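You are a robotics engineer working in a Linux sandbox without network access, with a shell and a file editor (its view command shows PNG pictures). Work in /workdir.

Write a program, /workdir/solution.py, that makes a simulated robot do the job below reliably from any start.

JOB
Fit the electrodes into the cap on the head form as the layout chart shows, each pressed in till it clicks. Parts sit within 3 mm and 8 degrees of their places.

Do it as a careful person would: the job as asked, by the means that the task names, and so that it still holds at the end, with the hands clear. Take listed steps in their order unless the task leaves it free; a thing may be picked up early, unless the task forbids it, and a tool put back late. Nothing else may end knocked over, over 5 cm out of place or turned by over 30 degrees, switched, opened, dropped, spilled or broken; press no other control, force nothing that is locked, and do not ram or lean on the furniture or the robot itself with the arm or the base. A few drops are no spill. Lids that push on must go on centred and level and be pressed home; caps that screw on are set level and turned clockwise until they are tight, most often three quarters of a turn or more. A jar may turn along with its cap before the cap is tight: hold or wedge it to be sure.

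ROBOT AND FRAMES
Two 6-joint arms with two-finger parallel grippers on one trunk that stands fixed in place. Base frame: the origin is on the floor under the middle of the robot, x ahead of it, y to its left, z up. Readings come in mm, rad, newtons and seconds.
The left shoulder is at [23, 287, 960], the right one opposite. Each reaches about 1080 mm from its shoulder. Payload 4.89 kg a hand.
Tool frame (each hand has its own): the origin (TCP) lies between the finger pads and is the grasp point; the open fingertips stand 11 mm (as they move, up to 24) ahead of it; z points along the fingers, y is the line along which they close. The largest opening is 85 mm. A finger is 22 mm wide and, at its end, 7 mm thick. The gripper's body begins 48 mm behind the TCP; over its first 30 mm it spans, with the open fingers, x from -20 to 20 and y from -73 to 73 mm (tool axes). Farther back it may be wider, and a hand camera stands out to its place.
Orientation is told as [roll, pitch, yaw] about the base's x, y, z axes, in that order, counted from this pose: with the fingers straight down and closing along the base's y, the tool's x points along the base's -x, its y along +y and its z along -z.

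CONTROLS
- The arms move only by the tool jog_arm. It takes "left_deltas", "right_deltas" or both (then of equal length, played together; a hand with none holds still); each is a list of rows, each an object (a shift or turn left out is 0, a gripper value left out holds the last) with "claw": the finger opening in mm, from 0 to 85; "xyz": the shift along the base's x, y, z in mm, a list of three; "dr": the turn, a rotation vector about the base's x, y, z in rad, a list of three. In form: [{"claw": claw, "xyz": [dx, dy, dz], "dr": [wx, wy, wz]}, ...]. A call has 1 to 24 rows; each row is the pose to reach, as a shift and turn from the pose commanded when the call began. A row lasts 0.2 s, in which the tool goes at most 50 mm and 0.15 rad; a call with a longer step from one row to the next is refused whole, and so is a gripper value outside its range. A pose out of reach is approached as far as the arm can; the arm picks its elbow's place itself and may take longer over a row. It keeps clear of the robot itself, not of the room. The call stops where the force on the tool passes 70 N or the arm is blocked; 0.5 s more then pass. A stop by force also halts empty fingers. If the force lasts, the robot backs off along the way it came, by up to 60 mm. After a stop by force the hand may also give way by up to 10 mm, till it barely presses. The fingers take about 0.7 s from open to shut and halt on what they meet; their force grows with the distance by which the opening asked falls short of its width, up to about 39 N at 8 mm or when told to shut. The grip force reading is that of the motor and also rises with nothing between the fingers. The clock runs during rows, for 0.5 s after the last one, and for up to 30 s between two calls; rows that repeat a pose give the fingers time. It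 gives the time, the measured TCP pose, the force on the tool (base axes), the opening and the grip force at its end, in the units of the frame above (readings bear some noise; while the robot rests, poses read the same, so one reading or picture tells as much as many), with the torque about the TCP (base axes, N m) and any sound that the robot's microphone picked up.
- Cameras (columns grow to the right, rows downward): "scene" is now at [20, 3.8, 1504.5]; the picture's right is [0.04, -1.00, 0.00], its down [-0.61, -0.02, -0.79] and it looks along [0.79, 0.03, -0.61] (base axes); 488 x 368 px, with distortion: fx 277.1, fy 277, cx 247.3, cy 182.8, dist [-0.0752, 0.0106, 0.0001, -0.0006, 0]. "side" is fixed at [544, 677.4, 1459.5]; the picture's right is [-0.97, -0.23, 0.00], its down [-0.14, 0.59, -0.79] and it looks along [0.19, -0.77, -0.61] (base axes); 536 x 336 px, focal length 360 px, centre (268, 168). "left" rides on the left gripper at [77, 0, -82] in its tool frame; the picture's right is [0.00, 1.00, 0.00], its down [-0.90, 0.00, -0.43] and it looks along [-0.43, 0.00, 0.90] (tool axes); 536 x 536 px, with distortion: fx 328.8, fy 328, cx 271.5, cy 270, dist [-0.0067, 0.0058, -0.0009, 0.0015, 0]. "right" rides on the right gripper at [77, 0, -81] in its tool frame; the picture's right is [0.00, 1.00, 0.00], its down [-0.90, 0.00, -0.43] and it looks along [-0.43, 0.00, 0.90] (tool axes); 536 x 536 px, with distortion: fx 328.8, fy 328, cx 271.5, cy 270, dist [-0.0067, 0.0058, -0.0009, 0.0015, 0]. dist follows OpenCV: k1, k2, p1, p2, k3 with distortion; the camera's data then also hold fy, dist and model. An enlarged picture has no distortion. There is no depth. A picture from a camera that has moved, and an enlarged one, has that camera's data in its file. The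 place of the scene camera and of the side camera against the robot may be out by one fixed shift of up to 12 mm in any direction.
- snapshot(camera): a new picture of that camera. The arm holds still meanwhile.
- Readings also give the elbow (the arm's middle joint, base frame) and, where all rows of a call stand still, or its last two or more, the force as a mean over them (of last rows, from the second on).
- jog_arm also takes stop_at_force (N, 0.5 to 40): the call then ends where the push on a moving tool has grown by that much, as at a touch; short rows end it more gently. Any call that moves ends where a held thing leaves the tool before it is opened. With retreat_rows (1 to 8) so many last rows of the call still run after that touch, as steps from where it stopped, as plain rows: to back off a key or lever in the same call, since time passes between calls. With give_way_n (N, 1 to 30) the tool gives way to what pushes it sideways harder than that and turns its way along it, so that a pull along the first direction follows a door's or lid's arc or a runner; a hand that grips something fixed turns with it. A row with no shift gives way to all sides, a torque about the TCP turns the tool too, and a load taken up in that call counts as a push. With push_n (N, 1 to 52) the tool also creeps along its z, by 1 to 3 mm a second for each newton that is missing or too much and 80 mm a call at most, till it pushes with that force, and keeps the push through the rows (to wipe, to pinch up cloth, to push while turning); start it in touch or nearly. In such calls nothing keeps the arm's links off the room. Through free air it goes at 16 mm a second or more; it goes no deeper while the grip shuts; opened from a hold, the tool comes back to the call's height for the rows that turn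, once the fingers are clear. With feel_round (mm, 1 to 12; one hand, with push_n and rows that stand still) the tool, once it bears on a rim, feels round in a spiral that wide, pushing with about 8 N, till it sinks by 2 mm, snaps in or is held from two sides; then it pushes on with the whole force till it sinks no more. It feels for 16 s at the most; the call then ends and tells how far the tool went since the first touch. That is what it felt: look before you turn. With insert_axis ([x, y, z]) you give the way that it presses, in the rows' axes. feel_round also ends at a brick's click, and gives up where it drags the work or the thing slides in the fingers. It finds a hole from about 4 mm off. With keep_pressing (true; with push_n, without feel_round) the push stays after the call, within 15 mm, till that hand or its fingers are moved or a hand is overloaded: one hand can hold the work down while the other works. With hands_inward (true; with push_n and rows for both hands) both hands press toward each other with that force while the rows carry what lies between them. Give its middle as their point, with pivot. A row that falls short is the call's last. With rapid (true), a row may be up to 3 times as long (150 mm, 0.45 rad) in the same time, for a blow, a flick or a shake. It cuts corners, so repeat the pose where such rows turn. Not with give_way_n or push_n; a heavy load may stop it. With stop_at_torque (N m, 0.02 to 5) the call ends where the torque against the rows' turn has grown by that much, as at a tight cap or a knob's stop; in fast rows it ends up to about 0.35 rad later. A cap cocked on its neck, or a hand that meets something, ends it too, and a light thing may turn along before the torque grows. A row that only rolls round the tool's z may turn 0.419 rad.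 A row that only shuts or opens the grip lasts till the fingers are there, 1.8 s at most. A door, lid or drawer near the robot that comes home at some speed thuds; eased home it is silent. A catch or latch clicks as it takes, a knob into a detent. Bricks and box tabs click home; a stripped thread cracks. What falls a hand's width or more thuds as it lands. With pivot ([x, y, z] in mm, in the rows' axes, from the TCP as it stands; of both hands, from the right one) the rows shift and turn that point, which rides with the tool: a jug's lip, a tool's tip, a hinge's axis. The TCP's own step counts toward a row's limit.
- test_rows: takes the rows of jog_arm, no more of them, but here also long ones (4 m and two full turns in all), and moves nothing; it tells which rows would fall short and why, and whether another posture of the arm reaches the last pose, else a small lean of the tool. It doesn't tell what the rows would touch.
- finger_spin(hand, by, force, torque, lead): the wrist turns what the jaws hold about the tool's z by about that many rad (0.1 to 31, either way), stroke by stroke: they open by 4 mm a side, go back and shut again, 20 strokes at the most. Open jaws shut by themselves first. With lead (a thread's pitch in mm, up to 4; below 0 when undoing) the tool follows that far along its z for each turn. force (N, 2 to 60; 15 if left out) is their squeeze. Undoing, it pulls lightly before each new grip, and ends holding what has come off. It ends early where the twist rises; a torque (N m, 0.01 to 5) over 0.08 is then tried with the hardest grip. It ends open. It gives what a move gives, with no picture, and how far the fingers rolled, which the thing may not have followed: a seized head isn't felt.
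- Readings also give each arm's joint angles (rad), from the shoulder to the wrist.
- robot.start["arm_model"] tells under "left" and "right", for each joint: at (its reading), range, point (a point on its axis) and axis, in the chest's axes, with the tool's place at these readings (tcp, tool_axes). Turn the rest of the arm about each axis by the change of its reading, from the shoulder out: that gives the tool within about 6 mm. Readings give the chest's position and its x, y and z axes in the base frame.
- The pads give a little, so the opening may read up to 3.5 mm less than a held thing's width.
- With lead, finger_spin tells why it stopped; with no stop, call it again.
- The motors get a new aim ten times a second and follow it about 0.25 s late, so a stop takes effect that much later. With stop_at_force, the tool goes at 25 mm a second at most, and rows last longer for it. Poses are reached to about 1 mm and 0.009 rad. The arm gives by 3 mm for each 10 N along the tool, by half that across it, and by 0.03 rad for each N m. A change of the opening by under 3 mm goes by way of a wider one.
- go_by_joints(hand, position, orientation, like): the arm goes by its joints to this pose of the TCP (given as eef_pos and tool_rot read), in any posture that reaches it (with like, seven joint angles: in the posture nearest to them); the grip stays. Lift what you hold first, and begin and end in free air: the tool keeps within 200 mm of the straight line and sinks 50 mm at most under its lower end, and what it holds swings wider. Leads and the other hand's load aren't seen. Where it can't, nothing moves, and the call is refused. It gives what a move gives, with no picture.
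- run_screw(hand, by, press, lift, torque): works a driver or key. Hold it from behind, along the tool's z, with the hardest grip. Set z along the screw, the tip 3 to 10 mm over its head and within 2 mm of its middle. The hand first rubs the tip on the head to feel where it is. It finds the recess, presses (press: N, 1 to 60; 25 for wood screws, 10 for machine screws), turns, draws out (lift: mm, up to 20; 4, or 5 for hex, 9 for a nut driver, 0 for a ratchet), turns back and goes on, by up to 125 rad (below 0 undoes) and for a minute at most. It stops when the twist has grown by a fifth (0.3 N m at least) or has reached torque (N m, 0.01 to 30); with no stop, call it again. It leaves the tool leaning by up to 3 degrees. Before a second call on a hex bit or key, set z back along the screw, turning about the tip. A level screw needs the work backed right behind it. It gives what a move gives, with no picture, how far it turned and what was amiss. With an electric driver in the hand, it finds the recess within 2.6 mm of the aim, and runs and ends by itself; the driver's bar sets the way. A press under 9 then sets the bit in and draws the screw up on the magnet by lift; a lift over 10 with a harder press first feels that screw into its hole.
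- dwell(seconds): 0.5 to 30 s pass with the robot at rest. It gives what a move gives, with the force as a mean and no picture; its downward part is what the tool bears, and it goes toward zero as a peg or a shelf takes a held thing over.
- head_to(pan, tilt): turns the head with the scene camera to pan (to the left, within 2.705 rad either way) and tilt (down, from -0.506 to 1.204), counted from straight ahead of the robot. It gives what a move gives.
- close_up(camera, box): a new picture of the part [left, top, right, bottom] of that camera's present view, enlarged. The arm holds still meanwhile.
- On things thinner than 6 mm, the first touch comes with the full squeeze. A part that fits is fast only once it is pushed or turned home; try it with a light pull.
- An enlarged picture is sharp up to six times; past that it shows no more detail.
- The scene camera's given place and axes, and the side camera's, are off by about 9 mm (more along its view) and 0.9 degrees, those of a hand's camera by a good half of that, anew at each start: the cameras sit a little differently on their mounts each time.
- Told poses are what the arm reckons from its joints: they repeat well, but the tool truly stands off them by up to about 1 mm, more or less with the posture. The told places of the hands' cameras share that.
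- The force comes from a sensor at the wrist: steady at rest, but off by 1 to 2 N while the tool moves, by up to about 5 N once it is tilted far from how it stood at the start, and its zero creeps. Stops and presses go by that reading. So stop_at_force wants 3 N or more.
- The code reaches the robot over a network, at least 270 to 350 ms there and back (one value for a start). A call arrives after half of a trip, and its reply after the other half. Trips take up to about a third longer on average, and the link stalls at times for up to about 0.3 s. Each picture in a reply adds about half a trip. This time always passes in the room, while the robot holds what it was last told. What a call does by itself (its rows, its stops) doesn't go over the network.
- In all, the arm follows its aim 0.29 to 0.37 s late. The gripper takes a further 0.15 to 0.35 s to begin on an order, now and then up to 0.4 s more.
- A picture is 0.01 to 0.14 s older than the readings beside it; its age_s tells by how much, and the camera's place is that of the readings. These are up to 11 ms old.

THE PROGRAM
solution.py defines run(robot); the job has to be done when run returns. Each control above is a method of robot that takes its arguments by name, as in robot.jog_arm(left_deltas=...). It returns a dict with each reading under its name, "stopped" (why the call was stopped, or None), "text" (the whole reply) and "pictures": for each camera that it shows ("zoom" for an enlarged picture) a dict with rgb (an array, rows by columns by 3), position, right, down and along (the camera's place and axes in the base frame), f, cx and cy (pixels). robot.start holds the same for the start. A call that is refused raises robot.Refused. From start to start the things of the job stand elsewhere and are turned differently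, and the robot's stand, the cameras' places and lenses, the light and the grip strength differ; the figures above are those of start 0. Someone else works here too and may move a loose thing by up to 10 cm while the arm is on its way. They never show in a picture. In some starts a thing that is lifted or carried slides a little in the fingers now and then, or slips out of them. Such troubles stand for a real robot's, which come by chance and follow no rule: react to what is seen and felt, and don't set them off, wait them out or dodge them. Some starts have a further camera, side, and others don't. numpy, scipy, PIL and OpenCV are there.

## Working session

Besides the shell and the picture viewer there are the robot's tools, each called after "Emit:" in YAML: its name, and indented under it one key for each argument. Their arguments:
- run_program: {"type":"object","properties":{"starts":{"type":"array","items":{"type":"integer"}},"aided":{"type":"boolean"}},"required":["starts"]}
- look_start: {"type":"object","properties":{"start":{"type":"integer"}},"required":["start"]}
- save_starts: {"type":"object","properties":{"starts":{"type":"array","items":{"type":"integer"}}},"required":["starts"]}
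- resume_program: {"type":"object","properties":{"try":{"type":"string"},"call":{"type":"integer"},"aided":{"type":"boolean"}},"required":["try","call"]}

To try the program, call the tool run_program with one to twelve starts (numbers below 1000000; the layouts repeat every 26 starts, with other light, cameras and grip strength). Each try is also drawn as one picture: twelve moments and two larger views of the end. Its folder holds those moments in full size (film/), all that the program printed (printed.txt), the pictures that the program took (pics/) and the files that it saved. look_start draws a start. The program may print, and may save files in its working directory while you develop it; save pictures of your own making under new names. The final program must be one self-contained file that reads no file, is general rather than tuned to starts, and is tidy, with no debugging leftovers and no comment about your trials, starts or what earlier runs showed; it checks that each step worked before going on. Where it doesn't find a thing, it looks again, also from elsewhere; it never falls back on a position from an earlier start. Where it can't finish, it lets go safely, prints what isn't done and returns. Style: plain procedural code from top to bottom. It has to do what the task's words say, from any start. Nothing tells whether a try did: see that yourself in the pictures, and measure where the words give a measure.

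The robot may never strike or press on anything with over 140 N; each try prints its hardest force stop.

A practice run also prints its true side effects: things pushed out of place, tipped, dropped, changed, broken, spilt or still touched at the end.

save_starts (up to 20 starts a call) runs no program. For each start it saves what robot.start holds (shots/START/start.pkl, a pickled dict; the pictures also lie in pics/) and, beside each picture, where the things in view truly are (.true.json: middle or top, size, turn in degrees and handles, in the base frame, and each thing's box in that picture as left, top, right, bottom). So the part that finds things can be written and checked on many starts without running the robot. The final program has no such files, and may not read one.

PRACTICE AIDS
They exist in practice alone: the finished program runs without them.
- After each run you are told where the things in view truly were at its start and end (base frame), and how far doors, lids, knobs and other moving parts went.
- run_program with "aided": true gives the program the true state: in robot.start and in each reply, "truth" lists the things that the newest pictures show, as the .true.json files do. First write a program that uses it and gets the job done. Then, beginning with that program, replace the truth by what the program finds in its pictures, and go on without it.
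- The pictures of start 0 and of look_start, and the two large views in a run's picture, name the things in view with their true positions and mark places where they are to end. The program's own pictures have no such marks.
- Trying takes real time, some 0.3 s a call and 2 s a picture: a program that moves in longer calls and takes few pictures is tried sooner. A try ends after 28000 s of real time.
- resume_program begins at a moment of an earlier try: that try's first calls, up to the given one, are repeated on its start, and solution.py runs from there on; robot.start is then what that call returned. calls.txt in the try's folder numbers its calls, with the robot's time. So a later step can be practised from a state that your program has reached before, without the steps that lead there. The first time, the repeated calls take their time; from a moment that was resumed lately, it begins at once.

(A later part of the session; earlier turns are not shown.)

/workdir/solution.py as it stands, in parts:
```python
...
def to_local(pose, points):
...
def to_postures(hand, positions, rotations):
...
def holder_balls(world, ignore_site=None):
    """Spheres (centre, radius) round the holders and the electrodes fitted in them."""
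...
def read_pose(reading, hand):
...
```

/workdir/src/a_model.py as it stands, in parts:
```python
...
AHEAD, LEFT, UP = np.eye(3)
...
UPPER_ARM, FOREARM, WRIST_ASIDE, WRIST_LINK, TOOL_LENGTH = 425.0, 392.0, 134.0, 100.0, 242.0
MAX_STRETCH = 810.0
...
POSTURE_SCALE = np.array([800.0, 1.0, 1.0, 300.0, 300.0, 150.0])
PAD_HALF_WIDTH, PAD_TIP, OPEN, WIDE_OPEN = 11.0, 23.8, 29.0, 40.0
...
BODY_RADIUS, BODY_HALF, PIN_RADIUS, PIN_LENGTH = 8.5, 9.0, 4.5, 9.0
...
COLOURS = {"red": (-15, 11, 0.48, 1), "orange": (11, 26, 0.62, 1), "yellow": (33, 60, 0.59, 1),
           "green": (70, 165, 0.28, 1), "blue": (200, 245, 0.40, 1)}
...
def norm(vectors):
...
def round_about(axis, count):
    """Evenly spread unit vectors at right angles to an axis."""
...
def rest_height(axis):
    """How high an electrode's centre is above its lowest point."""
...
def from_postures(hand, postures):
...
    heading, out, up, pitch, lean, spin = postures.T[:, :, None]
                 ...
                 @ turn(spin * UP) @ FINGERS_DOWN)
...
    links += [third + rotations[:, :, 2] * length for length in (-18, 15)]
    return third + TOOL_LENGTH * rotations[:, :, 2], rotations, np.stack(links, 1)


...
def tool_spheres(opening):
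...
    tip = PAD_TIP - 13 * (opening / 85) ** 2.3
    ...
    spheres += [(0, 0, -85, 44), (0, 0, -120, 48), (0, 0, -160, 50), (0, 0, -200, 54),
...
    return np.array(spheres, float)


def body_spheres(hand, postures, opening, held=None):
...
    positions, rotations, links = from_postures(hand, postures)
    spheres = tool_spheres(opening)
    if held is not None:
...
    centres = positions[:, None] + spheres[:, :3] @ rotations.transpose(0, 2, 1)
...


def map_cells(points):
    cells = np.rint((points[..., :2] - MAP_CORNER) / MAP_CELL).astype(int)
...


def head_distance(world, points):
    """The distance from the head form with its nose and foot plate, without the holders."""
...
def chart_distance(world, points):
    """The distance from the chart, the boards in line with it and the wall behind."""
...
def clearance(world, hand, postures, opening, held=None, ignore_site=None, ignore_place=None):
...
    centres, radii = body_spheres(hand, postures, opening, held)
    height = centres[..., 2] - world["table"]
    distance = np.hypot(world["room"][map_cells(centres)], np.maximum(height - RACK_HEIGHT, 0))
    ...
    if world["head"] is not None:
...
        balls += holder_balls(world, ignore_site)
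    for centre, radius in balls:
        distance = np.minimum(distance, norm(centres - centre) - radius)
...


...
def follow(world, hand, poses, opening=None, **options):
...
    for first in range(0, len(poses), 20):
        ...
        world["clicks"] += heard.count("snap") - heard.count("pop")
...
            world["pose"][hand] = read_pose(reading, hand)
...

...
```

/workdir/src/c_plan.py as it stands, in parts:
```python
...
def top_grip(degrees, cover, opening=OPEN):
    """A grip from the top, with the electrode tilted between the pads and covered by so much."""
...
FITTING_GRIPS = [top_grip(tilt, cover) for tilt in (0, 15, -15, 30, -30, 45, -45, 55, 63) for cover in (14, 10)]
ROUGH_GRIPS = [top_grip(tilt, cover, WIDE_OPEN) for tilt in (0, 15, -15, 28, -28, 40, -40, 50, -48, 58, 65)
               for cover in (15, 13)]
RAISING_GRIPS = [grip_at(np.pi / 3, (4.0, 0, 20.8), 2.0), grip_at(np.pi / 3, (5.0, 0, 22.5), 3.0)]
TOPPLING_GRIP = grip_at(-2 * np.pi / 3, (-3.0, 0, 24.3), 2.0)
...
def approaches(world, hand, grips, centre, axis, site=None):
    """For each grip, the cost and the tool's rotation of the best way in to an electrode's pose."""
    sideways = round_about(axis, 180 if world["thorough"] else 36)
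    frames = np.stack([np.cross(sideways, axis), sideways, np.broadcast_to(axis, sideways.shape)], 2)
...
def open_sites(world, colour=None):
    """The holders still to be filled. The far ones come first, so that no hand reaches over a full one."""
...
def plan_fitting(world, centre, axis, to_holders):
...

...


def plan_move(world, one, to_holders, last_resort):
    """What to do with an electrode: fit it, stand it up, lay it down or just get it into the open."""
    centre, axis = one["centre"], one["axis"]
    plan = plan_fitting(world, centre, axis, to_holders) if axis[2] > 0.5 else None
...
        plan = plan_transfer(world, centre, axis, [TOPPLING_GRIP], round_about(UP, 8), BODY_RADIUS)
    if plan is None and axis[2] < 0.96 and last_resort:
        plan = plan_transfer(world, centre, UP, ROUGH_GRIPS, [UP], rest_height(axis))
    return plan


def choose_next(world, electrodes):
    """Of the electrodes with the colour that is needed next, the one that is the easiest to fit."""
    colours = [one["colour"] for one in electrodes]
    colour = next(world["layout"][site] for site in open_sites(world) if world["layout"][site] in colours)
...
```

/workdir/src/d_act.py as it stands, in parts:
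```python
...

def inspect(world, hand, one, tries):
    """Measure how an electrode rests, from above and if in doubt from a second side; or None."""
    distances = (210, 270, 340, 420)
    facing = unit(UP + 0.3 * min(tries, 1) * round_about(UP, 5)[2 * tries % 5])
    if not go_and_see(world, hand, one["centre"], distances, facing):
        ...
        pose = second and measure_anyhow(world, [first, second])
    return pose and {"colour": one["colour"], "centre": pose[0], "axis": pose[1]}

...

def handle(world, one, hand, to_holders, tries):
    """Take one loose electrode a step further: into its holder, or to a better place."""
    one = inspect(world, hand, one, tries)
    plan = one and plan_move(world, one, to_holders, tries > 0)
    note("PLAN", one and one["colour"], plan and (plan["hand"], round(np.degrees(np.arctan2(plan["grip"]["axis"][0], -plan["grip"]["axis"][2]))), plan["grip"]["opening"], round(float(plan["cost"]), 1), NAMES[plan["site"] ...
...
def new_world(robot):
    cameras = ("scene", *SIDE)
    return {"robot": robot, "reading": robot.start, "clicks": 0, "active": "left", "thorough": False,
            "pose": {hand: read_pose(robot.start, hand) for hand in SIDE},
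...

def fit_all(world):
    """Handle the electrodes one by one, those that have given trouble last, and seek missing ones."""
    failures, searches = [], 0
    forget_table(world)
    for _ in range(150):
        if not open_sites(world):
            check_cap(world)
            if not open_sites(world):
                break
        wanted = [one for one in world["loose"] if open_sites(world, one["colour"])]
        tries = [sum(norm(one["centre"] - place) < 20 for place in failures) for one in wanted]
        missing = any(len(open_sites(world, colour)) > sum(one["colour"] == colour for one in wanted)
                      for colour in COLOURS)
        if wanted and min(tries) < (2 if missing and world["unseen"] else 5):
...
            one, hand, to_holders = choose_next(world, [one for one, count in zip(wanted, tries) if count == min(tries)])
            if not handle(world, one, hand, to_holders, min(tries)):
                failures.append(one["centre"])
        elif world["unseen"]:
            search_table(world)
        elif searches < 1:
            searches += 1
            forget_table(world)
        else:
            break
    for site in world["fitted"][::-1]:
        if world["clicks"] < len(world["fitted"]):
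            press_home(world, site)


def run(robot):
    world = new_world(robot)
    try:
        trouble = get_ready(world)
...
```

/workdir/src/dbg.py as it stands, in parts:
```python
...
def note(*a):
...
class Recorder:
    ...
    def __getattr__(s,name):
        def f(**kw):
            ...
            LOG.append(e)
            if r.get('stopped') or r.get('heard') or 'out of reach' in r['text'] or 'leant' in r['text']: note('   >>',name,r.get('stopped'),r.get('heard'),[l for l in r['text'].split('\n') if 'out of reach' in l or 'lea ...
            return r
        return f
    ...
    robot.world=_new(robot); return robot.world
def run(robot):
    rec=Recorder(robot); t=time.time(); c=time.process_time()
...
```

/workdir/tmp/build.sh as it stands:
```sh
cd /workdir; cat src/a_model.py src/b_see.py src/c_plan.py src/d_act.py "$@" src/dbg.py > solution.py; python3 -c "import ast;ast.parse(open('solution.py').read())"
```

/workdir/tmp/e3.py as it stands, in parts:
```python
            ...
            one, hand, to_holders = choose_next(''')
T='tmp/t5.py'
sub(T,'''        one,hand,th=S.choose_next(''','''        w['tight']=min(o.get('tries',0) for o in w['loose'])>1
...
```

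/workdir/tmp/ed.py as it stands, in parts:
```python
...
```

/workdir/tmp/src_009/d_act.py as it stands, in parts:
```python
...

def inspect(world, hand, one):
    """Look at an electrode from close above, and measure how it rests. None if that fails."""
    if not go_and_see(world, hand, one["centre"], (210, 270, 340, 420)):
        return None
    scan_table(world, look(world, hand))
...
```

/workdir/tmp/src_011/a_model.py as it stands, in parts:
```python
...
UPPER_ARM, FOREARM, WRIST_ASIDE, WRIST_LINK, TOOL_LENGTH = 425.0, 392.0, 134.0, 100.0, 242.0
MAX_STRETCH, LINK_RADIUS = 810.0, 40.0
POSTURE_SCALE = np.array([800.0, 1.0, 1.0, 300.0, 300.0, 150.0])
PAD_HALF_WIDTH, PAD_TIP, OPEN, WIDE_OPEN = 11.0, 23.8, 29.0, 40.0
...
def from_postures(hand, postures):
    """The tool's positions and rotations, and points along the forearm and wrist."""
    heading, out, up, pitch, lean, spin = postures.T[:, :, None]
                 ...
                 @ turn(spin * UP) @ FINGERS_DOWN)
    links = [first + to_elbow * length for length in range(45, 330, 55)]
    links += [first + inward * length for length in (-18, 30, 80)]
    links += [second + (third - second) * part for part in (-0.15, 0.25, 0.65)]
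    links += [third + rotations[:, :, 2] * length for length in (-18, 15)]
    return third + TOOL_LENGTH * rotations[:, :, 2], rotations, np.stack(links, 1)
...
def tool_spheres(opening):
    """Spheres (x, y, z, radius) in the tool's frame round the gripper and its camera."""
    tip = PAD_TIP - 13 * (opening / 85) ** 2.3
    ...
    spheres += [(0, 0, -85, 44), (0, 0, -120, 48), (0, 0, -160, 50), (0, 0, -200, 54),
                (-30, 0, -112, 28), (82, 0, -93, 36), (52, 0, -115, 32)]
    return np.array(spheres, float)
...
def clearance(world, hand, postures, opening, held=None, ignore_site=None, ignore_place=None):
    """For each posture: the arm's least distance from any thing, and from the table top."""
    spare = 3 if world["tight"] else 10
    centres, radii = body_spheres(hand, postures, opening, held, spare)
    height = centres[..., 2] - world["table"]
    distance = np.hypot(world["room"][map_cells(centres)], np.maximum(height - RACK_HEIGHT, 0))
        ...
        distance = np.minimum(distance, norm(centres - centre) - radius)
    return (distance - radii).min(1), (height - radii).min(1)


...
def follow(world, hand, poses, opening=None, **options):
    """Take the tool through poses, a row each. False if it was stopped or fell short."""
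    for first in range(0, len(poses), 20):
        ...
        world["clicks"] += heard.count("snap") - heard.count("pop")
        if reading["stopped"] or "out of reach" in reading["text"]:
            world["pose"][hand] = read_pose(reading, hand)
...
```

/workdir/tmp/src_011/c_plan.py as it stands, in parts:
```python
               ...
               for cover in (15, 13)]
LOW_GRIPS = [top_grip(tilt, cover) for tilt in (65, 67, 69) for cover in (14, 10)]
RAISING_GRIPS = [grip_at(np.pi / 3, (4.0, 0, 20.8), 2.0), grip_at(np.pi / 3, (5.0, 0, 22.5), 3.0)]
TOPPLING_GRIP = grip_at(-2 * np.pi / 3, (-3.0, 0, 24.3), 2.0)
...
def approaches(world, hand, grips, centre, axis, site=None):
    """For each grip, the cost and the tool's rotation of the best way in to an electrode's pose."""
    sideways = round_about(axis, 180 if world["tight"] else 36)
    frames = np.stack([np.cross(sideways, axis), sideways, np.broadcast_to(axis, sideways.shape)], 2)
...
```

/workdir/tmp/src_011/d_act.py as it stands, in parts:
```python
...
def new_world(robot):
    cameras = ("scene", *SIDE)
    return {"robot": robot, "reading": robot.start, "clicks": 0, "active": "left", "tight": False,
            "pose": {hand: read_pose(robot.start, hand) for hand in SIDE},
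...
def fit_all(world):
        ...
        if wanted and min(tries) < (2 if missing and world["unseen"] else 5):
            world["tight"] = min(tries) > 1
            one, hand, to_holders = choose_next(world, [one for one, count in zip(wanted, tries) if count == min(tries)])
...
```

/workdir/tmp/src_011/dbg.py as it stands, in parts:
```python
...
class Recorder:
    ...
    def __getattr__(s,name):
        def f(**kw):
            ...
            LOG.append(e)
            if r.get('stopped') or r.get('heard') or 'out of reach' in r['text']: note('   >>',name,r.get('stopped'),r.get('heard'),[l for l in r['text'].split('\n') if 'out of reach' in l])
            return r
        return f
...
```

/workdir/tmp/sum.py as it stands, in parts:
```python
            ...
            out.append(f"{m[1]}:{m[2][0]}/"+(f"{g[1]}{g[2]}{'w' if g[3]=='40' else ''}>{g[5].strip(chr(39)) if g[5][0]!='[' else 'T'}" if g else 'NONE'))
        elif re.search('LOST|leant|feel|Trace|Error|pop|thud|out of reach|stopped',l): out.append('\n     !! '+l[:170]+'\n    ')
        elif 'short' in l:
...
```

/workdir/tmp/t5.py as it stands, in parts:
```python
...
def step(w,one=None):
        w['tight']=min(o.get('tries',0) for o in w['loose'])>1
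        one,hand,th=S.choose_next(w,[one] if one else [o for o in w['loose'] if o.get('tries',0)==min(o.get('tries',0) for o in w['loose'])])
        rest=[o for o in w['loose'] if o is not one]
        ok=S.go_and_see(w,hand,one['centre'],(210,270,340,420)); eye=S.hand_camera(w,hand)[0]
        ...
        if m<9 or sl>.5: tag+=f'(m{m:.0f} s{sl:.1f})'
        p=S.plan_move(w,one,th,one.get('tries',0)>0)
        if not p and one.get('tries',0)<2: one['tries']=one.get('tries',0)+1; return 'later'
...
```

```bash
cd /workdir && diff -rq src tmp/src_011; cat > tmp/e30.py <<'E'
import sys; sys.path.insert(0,'tmp')
from ed import *
sub(A,'''MAX_STRETCH, LINK_RADIUS = 810.0, 40.0
''','''MAX_STRETCH = 810.0
LINK_RADII = np.array([63, 63, 63, 57, 50, 50, 50, 50, 50, 46, 46, 49, 49, 46, 46, 46], float)
''')
sub(A,'''    links = [first + to_elbow * length for length in range(45, 330, 55)]
    links += [first + inward * length for length in (-18, 30, 80)]
    links += [second + (third - second) * part for part in (-0.15, 0.25, 0.65)]
''','''    links = [first + 7 * inward + length * to_elbow for length in (-10, 18, 45, 85, 125, 165, 210, 260, 310)]
    links += [first + inward * length for length in (70, 105)]
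    links += [second + (third - second) * part for part in (-0.15, 0.2, 0.6)]
''')
sub(A,'''    """The tool's positions and rotations, and points along the forearm and wrist."""''',
'''    """The tool's positions and rotations, and the centres of spheres round the forearm and wrist."""''')
block(A,'def body_spheres','def map_cells','''def body_spheres(hand, postures, opening, held=None):
    """The centres and radii of the spheres round the forearm, the wrist, the tool and what it holds."""
    positions, rotations, links = from_postures(hand, postures)
    spheres = tool_spheres(opening)
    if held is not None:
        spheres = np.vstack([np.r_[held["centre"] - 5 * held["axis"], 15], spheres])
    centres = positions[:, None] + spheres[:, :3] @ rotations.transpose(0, 2, 1)
    return np.concatenate([links, centres], 1), np.r_[LINK_RADII, spheres[:, 3]]


''')
sub(A,'''    """Spheres (x, y, z, radius) in the tool's frame round the gripper and its camera."""''',
'''    """Spheres (x, y, z, radius) in the tool's frame round the gripper and, last, its camera."""''')
sub(A,'''(-30, 0, -112, 28), (82, 0, -93, 36), (52, 0, -115, 32)]''','''(-30, 0, -112, 28), (52, 0, -115, 32), (82, 0, -93, 36)]''')
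sub(A,'''    """For each posture: the arm's least distance from any thing, and from the table top."""
    spare = 3 if world["tight"] else 10
    centres, radii = body_spheres(hand, postures, opening, held, spare)
''','''    """For each posture: the arm's least distance from any thing, and from the table top or itself."""
    centres, radii = body_spheres(hand, postures, opening, held)
''')
sub(A,'''        distance = np.min([distance, head_distance(world, centres),
                           chart_distance(world, centres) - 0.6 * spare], 0)
''','''        distance = np.min([distance, head_distance(world, centres), chart_distance(world, centres) - 6], 0)
''')
sub(A,'''    return (distance - radii).min(1), (height - radii).min(1)
''','''    camera = norm(centres[:, :len(LINK_RADII)] - centres[:, -1:]) - LINK_RADII - 20
    return (distance - radii).min(1), np.minimum((height - radii).min(1), camera.min(1))
''')
sub(A,'''    """Take the tool through poses, a row each. False if it was stopped or fell short."""''',
'''    """Take the tool through poses, a row each. False if it was stopped, fell short or leant on a thing."""''')
sub(A,'''        if reading["stopped"] or "out of reach" in reading["text"]:''',
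'''        if reading["stopped"] or "out of reach" in reading["text"] or "leant on" in reading["text"]:''')
sub(C,'''LOW_GRIPS = [top_grip(tilt, cover) for tilt in (65, 67, 69) for cover in (14, 10)]
''','')
sub(C,'''180 if world["tight"] else 36''','''180 if world["thorough"] else 36''')
sub(D,'''"tight": False''','''"thorough": False''')
sub(D,'''world["tight"] = min(tries) > 1''','''world["thorough"] = min(tries) > 1''')
block(C,'def plan_move','def choose_next','''def shut_in(world, centre):
    """Whether a full cap would bar or narrow the arms' way to an electrode."""
    full = {**world, "fitted": [site for site, colour in world["layout"].items() if colour]}
    costs = [min(approaches(state, hand, FITTING_GRIPS[::2], centre, UP)[0].min() for hand in world["head_for"])
             for state in (world, full)]
    return costs[1] > costs[0] + 0.5


def plan_move(world, one, to_holders, last_resort):
    """What to do with an electrode: fit it, stand it up, lay it down or just get it into the open."""
    centre, axis = one["centre"], one["axis"]
    plan = plan_fitting(world, centre, axis, to_holders) if axis[2] > 0.5 else None
    if axis[2] > -0.5 and (plan is None or shut_in(world, centre)):
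        plan = plan_transfer(world, centre, axis, FITTING_GRIPS + RAISING_GRIPS, [UP], rest_height(UP), to_holders) or plan
    if axis[2] <= -0.5:
        plan = plan_transfer(world, centre, axis, [TOPPLING_GRIP], round_about(UP, 8), BODY_RADIUS)
    if plan is None and axis[2] < 0.96 and last_resort:
        plan = plan_transfer(world, centre, UP, ROUGH_GRIPS, [UP], rest_height(axis))
    return plan


''')
sub('src/dbg.py','''if r.get('stopped') or r.get('heard') or 'out of reach' in r['text']: note('   >>',name,r.get('stopped'),r.get('heard'),[l for l in r['text'].split('\\n') if 'out of reach' in l])''',
'''if r.get('stopped') or r.get('heard') or 'out of reach' in r['text'] or 'leant' in r['text']: note('   >>',name,r.get('stopped'),r.get('heard'),[l for l in r['text'].split('\\n') if 'out of reach' in l or 'leant' in l])''')
sub('tmp/sum.py',"LOST|feel|","LOST|leant|feel|")
E
python3 tmp/e30.py && sh tmp/build.sh && python3 tmp/calls.py 011_start58 216-228 | cut -c1-220; cat tmp/t11.py
```

```text
216 close_up {'camera': 'right', 'box': [214, 107, 343, 236]}
217 r 3 d [0. 0. 0.] 29.0 pos [ 887.8 -147.   854.9] F [-0.6  0.9 -0.9] T [14.8  8.   2.3] 29.5  
218 r 20 d [ 79.6   8.9 -39.1]  pos [831.4 -86.9 888. ] F [ 0.4 -0.7 -0.2] T [-10.5  -4.2   3.4] 29.5  
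219 r 13 d [-46.1 111.5  82.8]  pos [ 895.3 -199.4  820.1] F [-0.8 -1.5 -1.2] T [-19.7   9.2   4.2] 29.5  
220 close_up {'camera': 'right', 'box': [180, 154, 379, 353]}
221 r 10 d [ 0.3 -0.2 44.8]  pos [ 889.7 -209.1  776.9] F [-0.4 -0.9 -1.3] T [-12.7   5.2   3.4] 29.5  
222 r 8 d [ 4.6 -0.1 17.4]  pos [ 890.3 -209.5  761.6] F [-0.2 -1.  -1.2] T [-13.2   0.7   2.5] 29.5  
223 r 3 d [0. 0. 0.] 0.0 pos [ 889.8 -209.7  759.9] F [-0.5 -0.9 -0.9] T [-9.8  5.1  5.7] 16.8 pop 
224 r 5 d [ -4.5   0.4 -62.4]  pos [ 895.  -198.9  820.7] F [-0.6 -1.2 -0.8] T [-16.    5.8   3.2] 16.8  
225 r 20 d [ -27.6  -26.4 -266.9]  pos [ 747.  -244.4 1041.2] F [1.3 0.2 1.8] T [ -2.2 -17.1   1.1] 16.8  
226 r 7 d [ 98.2 -34.6 -24.9]  pos [ 665.  -279.   983.3] F [2.3 0.7 1.9] T [  6.5 -31.    1.5] 16.8  
227 close_up {'camera': 'right', 'box': [194, 235, 370, 412]}
228 r 9 d [ 5.6  0.1 20.9]  pos [ 676.8 -278.6  965.1] F [2.7 1.2 1.5] T [ 12.9 -39.    0.4] 16.8  
import sys; sys.path.insert(0,'tmp'); sys.path.insert(0,'.')
from t5 import *
rng=np.random.default_rng(int(sys.argv[1])); t=time.time(); n=0
while time.time()-t<200:
    s=int(rng.integers(26)); w=setup(s); w['loose']=[]; w['fitted']=[i for i in S.open_sites(w) if rng.random()<.5 and i!=8]
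    while True:
        l=np.r_[rng.uniform(-150,150),rng.uniform(-240,240),0]; ax=S.turn(rng.uniform(0,7)*S.UP)@S.AHEAD
        pts=l+np.array([-15,-6,3])[:,None]*ax
        plate=S.box_distance(pts,[-82,-77,-9],[82,77,9]); rack=S.box_distance(abs(pts),[-72,139,-9],[72,225,9])
        if S.norm(pts).min()<40: continue
        if plate[1]<0: z=8
        elif rack[1]<0: z=15
        elif min(plate.min(),rack.min())>8.5: z=0
        else: continue
        break
    p=S.to_base(w['head'],l); p[2]=w['table']+8.5+z; w['head'][0][2]=w['table']+S.HEAD_HEIGHT
    one={'colour':'green','centre':p,'axis':w['head'][1]@ax}; w['loose']=[one]
    r=' '.join(dry(w)); n+=1
    print(s,l[:2].round(),z,p[:2].round(),r,flush=True)
```

```bash
cd /workdir && cat > tmp/e31.py <<'E'
import sys; sys.path.insert(0,'tmp')
from ed import *
sub(C,'''    """Of the electrodes with the colour that is needed next, the one that is the easiest to fit."""
''','''    """The electrode to handle next, the hand to look at it, and the costs of going to its holders.

    First come those that a full cap would shut in, and last those that have given trouble.
    Among equals it is the easiest one of the colour that is needed next.
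    """
    ranks = [one["tries"] - 3 * shut_in(world, one["centre"]) for one in electrodes]
    electrodes = [one for one, rank in zip(electrodes, ranks) if rank == min(ranks)]
''')
block(D,'def fit_all','def run(','''def fit_all(world):
    """Find all the electrodes that are still wanted, and handle them one by one."""
    failures, searched_again = [], False
    forget_table(world)
    for _ in range(250):
        if not open_sites(world):
            check_cap(world)
            if not open_sites(world):
                break
        wanted = [{**one, "tries": sum(norm(one["centre"] - place) < 20 for place in failures)}
                  for one in world["loose"] if open_sites(world, one["colour"])]
        missing = any(len(open_sites(world, colour)) > sum(one["colour"] == colour and one["tries"] < 2 for one in wanted)
                      for colour in COLOURS)
        wanted = [one for one in wanted if one["tries"] < 5]
        if missing and world["unseen"]:
            search_table(world)
        elif wanted:
            one, hand, to_holders = choose_next(world, wanted)
            world["thorough"] = one["tries"] > 1
            if not handle(world, one, hand, to_holders):
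                failures.append(one["centre"])
            world["thorough"] = False
        elif not searched_again:
            searched_again = True
            forget_table(world)
        else:
            break
    for site in world["fitted"][::-1]:
        if world["clicks"] < len(world["fitted"]):
            press_home(world, site)


''')
sub(D,'''def inspect(world, hand, one, tries):
    """Measure how an electrode rests, from above and if in doubt from a second side; or None."""
    distances = (210, 270, 340, 420)
''','''def inspect(world, hand, one):
    """Measure how an electrode rests, from above and if in doubt from a second side; or None."""
    distances, tries = (210, 270, 340, 420), one["tries"]
''')
sub(D,'''    return pose and {"colour": one["colour"], "centre": pose[0], "axis": pose[1]}''','''    return pose and {**one, "centre": pose[0], "axis": pose[1]}''')
sub(D,'''def handle(world, one, hand, to_holders, tries):''','''def handle(world, one, hand, to_holders):''')
sub(D,'''    one = inspect(world, hand, one, tries)
    plan = one and plan_move(world, one, to_holders, tries > 0)''','''    one = inspect(world, hand, one)
    plan = one and plan_move(world, one, to_holders)''')
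sub(C,'''def plan_move(world, one, to_holders, last_resort):''','''def plan_move(world, one, to_holders):''')
sub(C,'''axis[2] < 0.96 and last_resort:''','''axis[2] < 0.96 and one["tries"]:''')
sub('tmp/t5.py','''        w['tight']=min(o.get('tries',0) for o in w['loose'])>1
        one,hand,th=S.choose_next(w,[one] if one else [o for o in w['loose'] if o.get('tries',0)==min(o.get('tries',0) for o in w['loose'])])
''','''        w['thorough']=False
        for o in w['loose']: o.setdefault('tries',0)
        one,hand,th=S.choose_next(w,[one] if one else w['loose']); w['thorough']=one['tries']>1
''')
sub('tmp/t5.py',"S.plan_move(w,one,th,one.get('tries',0)>0)","S.plan_move(w,one,th)")
E
python3 tmp/e31.py && sh tmp/build.sh && (python3 tmp/t5.py 6 17 0 1 2 3 4 5 7 8 9 10 11 > tmp/dry_a.txt 2>&1 & python3 tmp/t5.py 12 13 14 15 16 18 19 20 21 22 23 24 25 > tmp/dry_b.txt 2>&1; wait); cat tmp/dry_a.txt tmp/dry_b.txt
```

```text
6 l-15>CP4 r0>CP3 r-15>C4 r0>C2 r-15>Cz r-15>C1 r-15>C3 r0>FCz l-30>Fz | 143s cpu20
17 l55>CP3 l-45>C3 l0>T[5] l-15>C1 later l-30>Cz l0>CP4 l15>C2 l0>FCz l-15>C4 l30>Fz l-30>FC4 later NOPLAN[  88. -212.] | 154s cpu25
0 l-15>CP4 r-15>CP3 l60>T l0>C4 l-15>C2 r-15>Cz r-15>C1 l-45>C3 l55>FC4 l-30>FC3 r-15>FCz r0>Fz | 179s cpu33
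1 r-30>CP3 l0>CP4 l-45>C3 l0>C2 l-15>Cz l-30>C1 l-30>C4 l-30>FC3 l30>FC4 l-15>FCz l15>Fz | 149s cpu31
2 l0>CP4 r0>CP3 r-30>C4 r-15>C2 r0>Cz r0>C1 r-15>C3 l-15>FC4 l-30>FC3 l0>FCz l0>Fz | 146s cpu36
3 l-15>CP4 r0>CP3 l0>C4 l0>C2 l-30>Cz r0>C1 r-15>C3 r-15>FC4 l-30>FC3 l0>FCz l0>Fz | 174s cpu33
4 l-30>CP4 l0>C4 l-15>C2 l-30>FC4 l-30>Cz l-15>CP3 l0>C1 l0>FCz r-15>C3 r0>Fz l-30>FC3 | 146s cpu38
5 l-15>CP4 r-15>CP3 l0>C4 l-30>C2 l-15>Cz l-30>C1 l-45>C3 l-30>FC4 r-30>FC3 r-15>FCz r0>Fz | 175s cpu29
7 l-45>CP4 l-30>C4 l-30>C2 l0>FC4 l-30>Cz r0>CP3 r15>C1 l0>FCz l-30>C3 l0>Fz l-15>FC3 | 157s cpu31
8 l-15>CP3 l0>CP4 l0>C3 l-30>C1 r-30>Cz l0>C2 l0>C4 l-30>FC3 l15>FC4 l-15>FCz l-15>Fz | 150s cpu28
9 l0>CP4 r0>CP3 l0>C4 l-15>C2 l-15>Cz r0>C1 r-45>C3 r-15>FC4 l-30>FC3 l-15>FCz l0>Fz | 166s cpu30
10 l-45>CP4 l-30>C4 l-30>C2 l-15>FC4 l-15>Cz r15>CP3 l-15>C1 l-15>FCz l-30>C3 later l-30>FC3 r-15w>T l60>T l0>Fz | 219s cpu39
11 r0>CP3 r45>CP4 r0>C3 r-15>C2 r0>Cz r-30>C1 r-30>C4 r-30>FC3 r-30>FC4 l0>FCz l0>Fz | 143s cpu34
12 l-45>CP4 l-15>C4 l-15>C2 l-15>FC4 l0>Cz r0>CP3 r15>C1 l0>FCz l60>T l0>C3 r-15>Fz r-15>FC3 | 175s cpu34
13 l0>CP4 l-30>C4 r-15>C2 l15>FC4 l15>Cz l0>CP3 later l0>C1 l0>FCz l-15>C3 later r0w>T later r0w>T r60>T r0>Fz l0w>T l60>T l0>FC3 | 202s cpu50
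14 r0>CP3 l0>CP4 r0>C3 r-15>C2 r0>Cz r0>C1 l0>C4 r0>FC3 l0>FC4 l-15>FCz l-15>Fz | 157s cpu34
15 l63>CP4 l-45>C4 r-30>C2 l55>FC4 l-45>Cz r0>CP3 r0>C1 r-30>FCz r-15>C3 r0>Fz r-30>FC3 | 192s cpu27
16 r-15>CP3 l-15>CP4 r-15>C3 l0>C2 r-15>Cz r-30>C1 r-30>C4 r-45>FC3 r-30>FC4 r0>Fz | 153s cpu25
18 l-45>CP4 l-30>C4 r-30>C2 r-45>FC4 r0>Cz r-15>CP3 r-30>C1 l0>FCz l-15>C3 l0>Fz l-30>FC3 | 162s cpu28
19 l0>CP4 r0>CP3 l0>C4 l0>C2 r0>Cz r-15>C1 r-15>C3 l15>FC4 l-30>FC3 r0>FCz r-15>Fz | 153s cpu31
20 l-15>CP4 r0>CP3 r-15>C4 r0>C2 r15>Cz r-15>C1 r-30>C3 l-15>FC4 l0>FCz l-45>FC3 r30>Fz | 155s cpu31
21 l-30>CP4 r-15>CP3 r-15>C4 l-30>C2 r0>Cz r15>C1 r63>C3 r-15>FC4 r-15>FCz l55>FC3 r55>Fz | 196s cpu23
22 l0>CP4 r0>CP3 l0>C4 l-15>C2 r-15>Cz r0>C1 r0>C3 r-15>FC4 r-15>FC3 r-15>FCz r0>Fz | 141s cpu33
23 l-15>CP4 r0>CP3 l0>C4 l0>C2 l-15>Cz r0>C1 r-15>C3 r-15>FC4 l-30>FC3 r0>FCz l-30>Fz | 170s cpu35
24 r-15>CP3 l-15>CP4 r0>C3 r-30>C2 r-15>Cz r-15>C1 l-15>C4 l-30>FC3 l-30>FC4 r-15>FCz r0>Fz | 171s cpu31
25 l-15>CP4 r0>CP3 l0>C4 l-15>C2 r-15>Cz r0>C1 r0>C3 r15>FC4 r-30>FC3 r0>FCz r0>Fz | 161s cpu31
```

```bash
cd /workdir && cat > tmp/t22.py <<'E'
import sys; sys.path.insert(0,'tmp'); sys.path.insert(0,'.')
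from u import *
import solution as S
D=pickle.load(open('tmp/layouts.pkl','rb'))
for s,r in((6,'011_start58'),(16,'010_start42')):
    L=pickle.load(open(f'runs/{r}/log.pkl','rb')); E=D[s]['E']
    for i,e in enumerate(L):
        if 'world' not in e or len(E)==11: continue
        w=pickle.loads(e['world'])
        for o in w['loose']:
            if min(S.norm(o['centre'][:2]-np.array(t['centre'])[:2]) for t in E)>25 and S.norm(o['centre']-w['head'][0])<500:
                print(s,i,o['colour'],o['centre'].round(),S.to_local(w['head'],o['centre']).round()); E.append({'centre':o['centre'].round().tolist(),'tilt':0})
    print(s,len(E))
pickle.dump(D,open('tmp/layouts2.pkl','wb'))
E
python3 tmp/t22.py; grep -n "standing\|anyhow" runs/011_start58/notes.txt | cut -c1-120 | head -20
```

```text
6 50 orange [ 888. -211.  737.] [ 114.   69. -215.]
6 50 yellow [ 909. -249.  737.] [ 135.   31. -215.]
6 11
16 216 green [882. 119. 737.] [  56.  149. -215.]
16 11
19:59 standing 0.08 [856.1 ,-88.79,738.2 ] 1.
33:82 standing 0.08 [703.16, 52.28,738.2 ] 1.
38:95 standing 0.03 [844.44,-23.93,737.89] 1.
51:115 standing 0.14 [ 909.03,-249.15, 737.89] 1.
64:138 standing 0.05 [ 905.72,-344.53, 737.89] 1.
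69:150 standing 0.05 [ 826.92,-418.52, 737.89] 1.
75:161 standing 0.81 [ 880.19,-334.74, 737.89] 1.
76:163 anyhow 0.15 [ 881.43,-334.89,   8.5 ] [ 0.54,-0.84, 0.03] [-0.77, -0.62]
79:168 standing 0.04 [ 609.57,-314.16, 737.89] 1.
94:190 standing 0.07 [ 678.16,-364.78, 737.89] 1.
109:216 standing 0.09 [ 887.71,-210.97, 737.89] 1.
124:245 anyhow 0.18 [ 786.75,-368.2 ,   9.34] [-0., 0., 1.] [-0.75, -0.5]
133:267 standing 0.87 [726.51, 29.04,737.89] 1.
134:269 anyhow 0.17 [726.12, 29.15,  8.13] [-0.71,-0.71, 0.03] [-0.67, -0.83]
144:297 standing 0.79 [678.85, 38.18,737.89] 1.
145:299 anyhow 0.23 [678.95, 38.29,  8.81] [-0.87,-0.49,-0.04] [0.88, 0.67]
153:323 standing 0.08 [590.84, 30.65,737.89] 1.
167:345 standing 0.07 [636.17,-14.59,737.89] 1.
173:357 standing 0.04 [594.33,-98.99,737.89] 1.
187:379 standing 0.84 [ 691.1 ,-196.08, 737.89] 1.
```

```bash
cd /workdir && cp tmp/layouts2.pkl tmp/layouts.pkl && python3 tmp/t5.py 6 16 && python3 - <<'E'
import sys; sys.path.insert(0,'tmp'); sys.path.insert(0,'.')
from u import *
import solution as S
L=pickle.load(open('runs/011_start58/log.pkl','rb'))
for i in (220,221,222,223):
    w=pickle.loads(L[i]['world']); w2=pickle.load(open('runs/011_start58/world.pkl','rb')); w['room']=w2['room']
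    P=S.to_postures('right',*S.read_pose(L[i],'right')); c,r=S.body_spheres('right',P,29)
    print(i,min((S.norm(c[0]-a)-b-r).min() for a,b in S.holder_balls(w)).round(1), 'leant' in L[i]['text'])
E
```

```text
6 l-15>CP4 r0>CP3 r-15>C4 r0>C2 r-15>Cz r-15>C1 r-15>C3 r15>FC4 l45>T r0>FC3 r0>FCz l-30>Fz | 195s cpu28
16 r-15>CP3 l-15>CP4 r-15>C3 l0>C2 r-15>Cz r-30>C1 r-30>C4 r-45>FC3 r-30>FC4 l-15>FCz l0>Fz | 171s cpu27
220 5.4 False
221 -7.4 True
222 -8.7 True
223 41.0 True
```

```bash
cd /workdir && rm -rf tmp/src_014 && cp -r src tmp/src_014 && (python3 tmp/t11.py 1 > tmp/drop_1.txt 2>&1 & python3 tmp/t11.py 2 > tmp/drop_2.txt 2>&1; wait); cat tmp/drop_[12].txt | wc -l; cat tmp/drop_[12].txt | grep -c NOPLAN; cat tmp/drop_[12].txt | grep 'NOPLAN\|!' | cut -c1-150
```

```text
82
9
13 [141.   8.] 0 [661. -66.] later later NOPLAN[141.   8.](m5 s0.0)
11 [102.   5.] 0 [876. -80.] later later NOPLAN[102.   5.]
23 [-23.  43.] 8 [748. -40.] later later NOPLAN[-23.  43.](m9 s0.8)
17 [-37. -38.] 8 [817. 227.] later later NOPLAN[-37. -38.](m9 s0.8)
12 [58. 10.] 8 [ 752. -140.] later later NOPLAN[58. 10.](m9 s0.8)
0 [145. -26.] 0 [955. -68.] later later NOPLAN[145. -26.](m6 s0.0)
6 [ 139. -211.] 0 [ 892. -501.] r60>T!bring r0>Cz
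16 [-33.  33.] 8 [782.   1.] later later NOPLAN[-33.  33.](m8 s1.0)
6 [-65.  -6.] 8 [ 699. -285.] later later NOPLAN[-65.  -6.](m9 s0.8)
11 [66. 25.] 8 [840. -59.] later later NOPLAN[66. 25.](m9 s0.6)
17 [105. 129.] 0 [800. 446.] later l-15w>T later r0w>T r60>T!bring l-15>Cz
```

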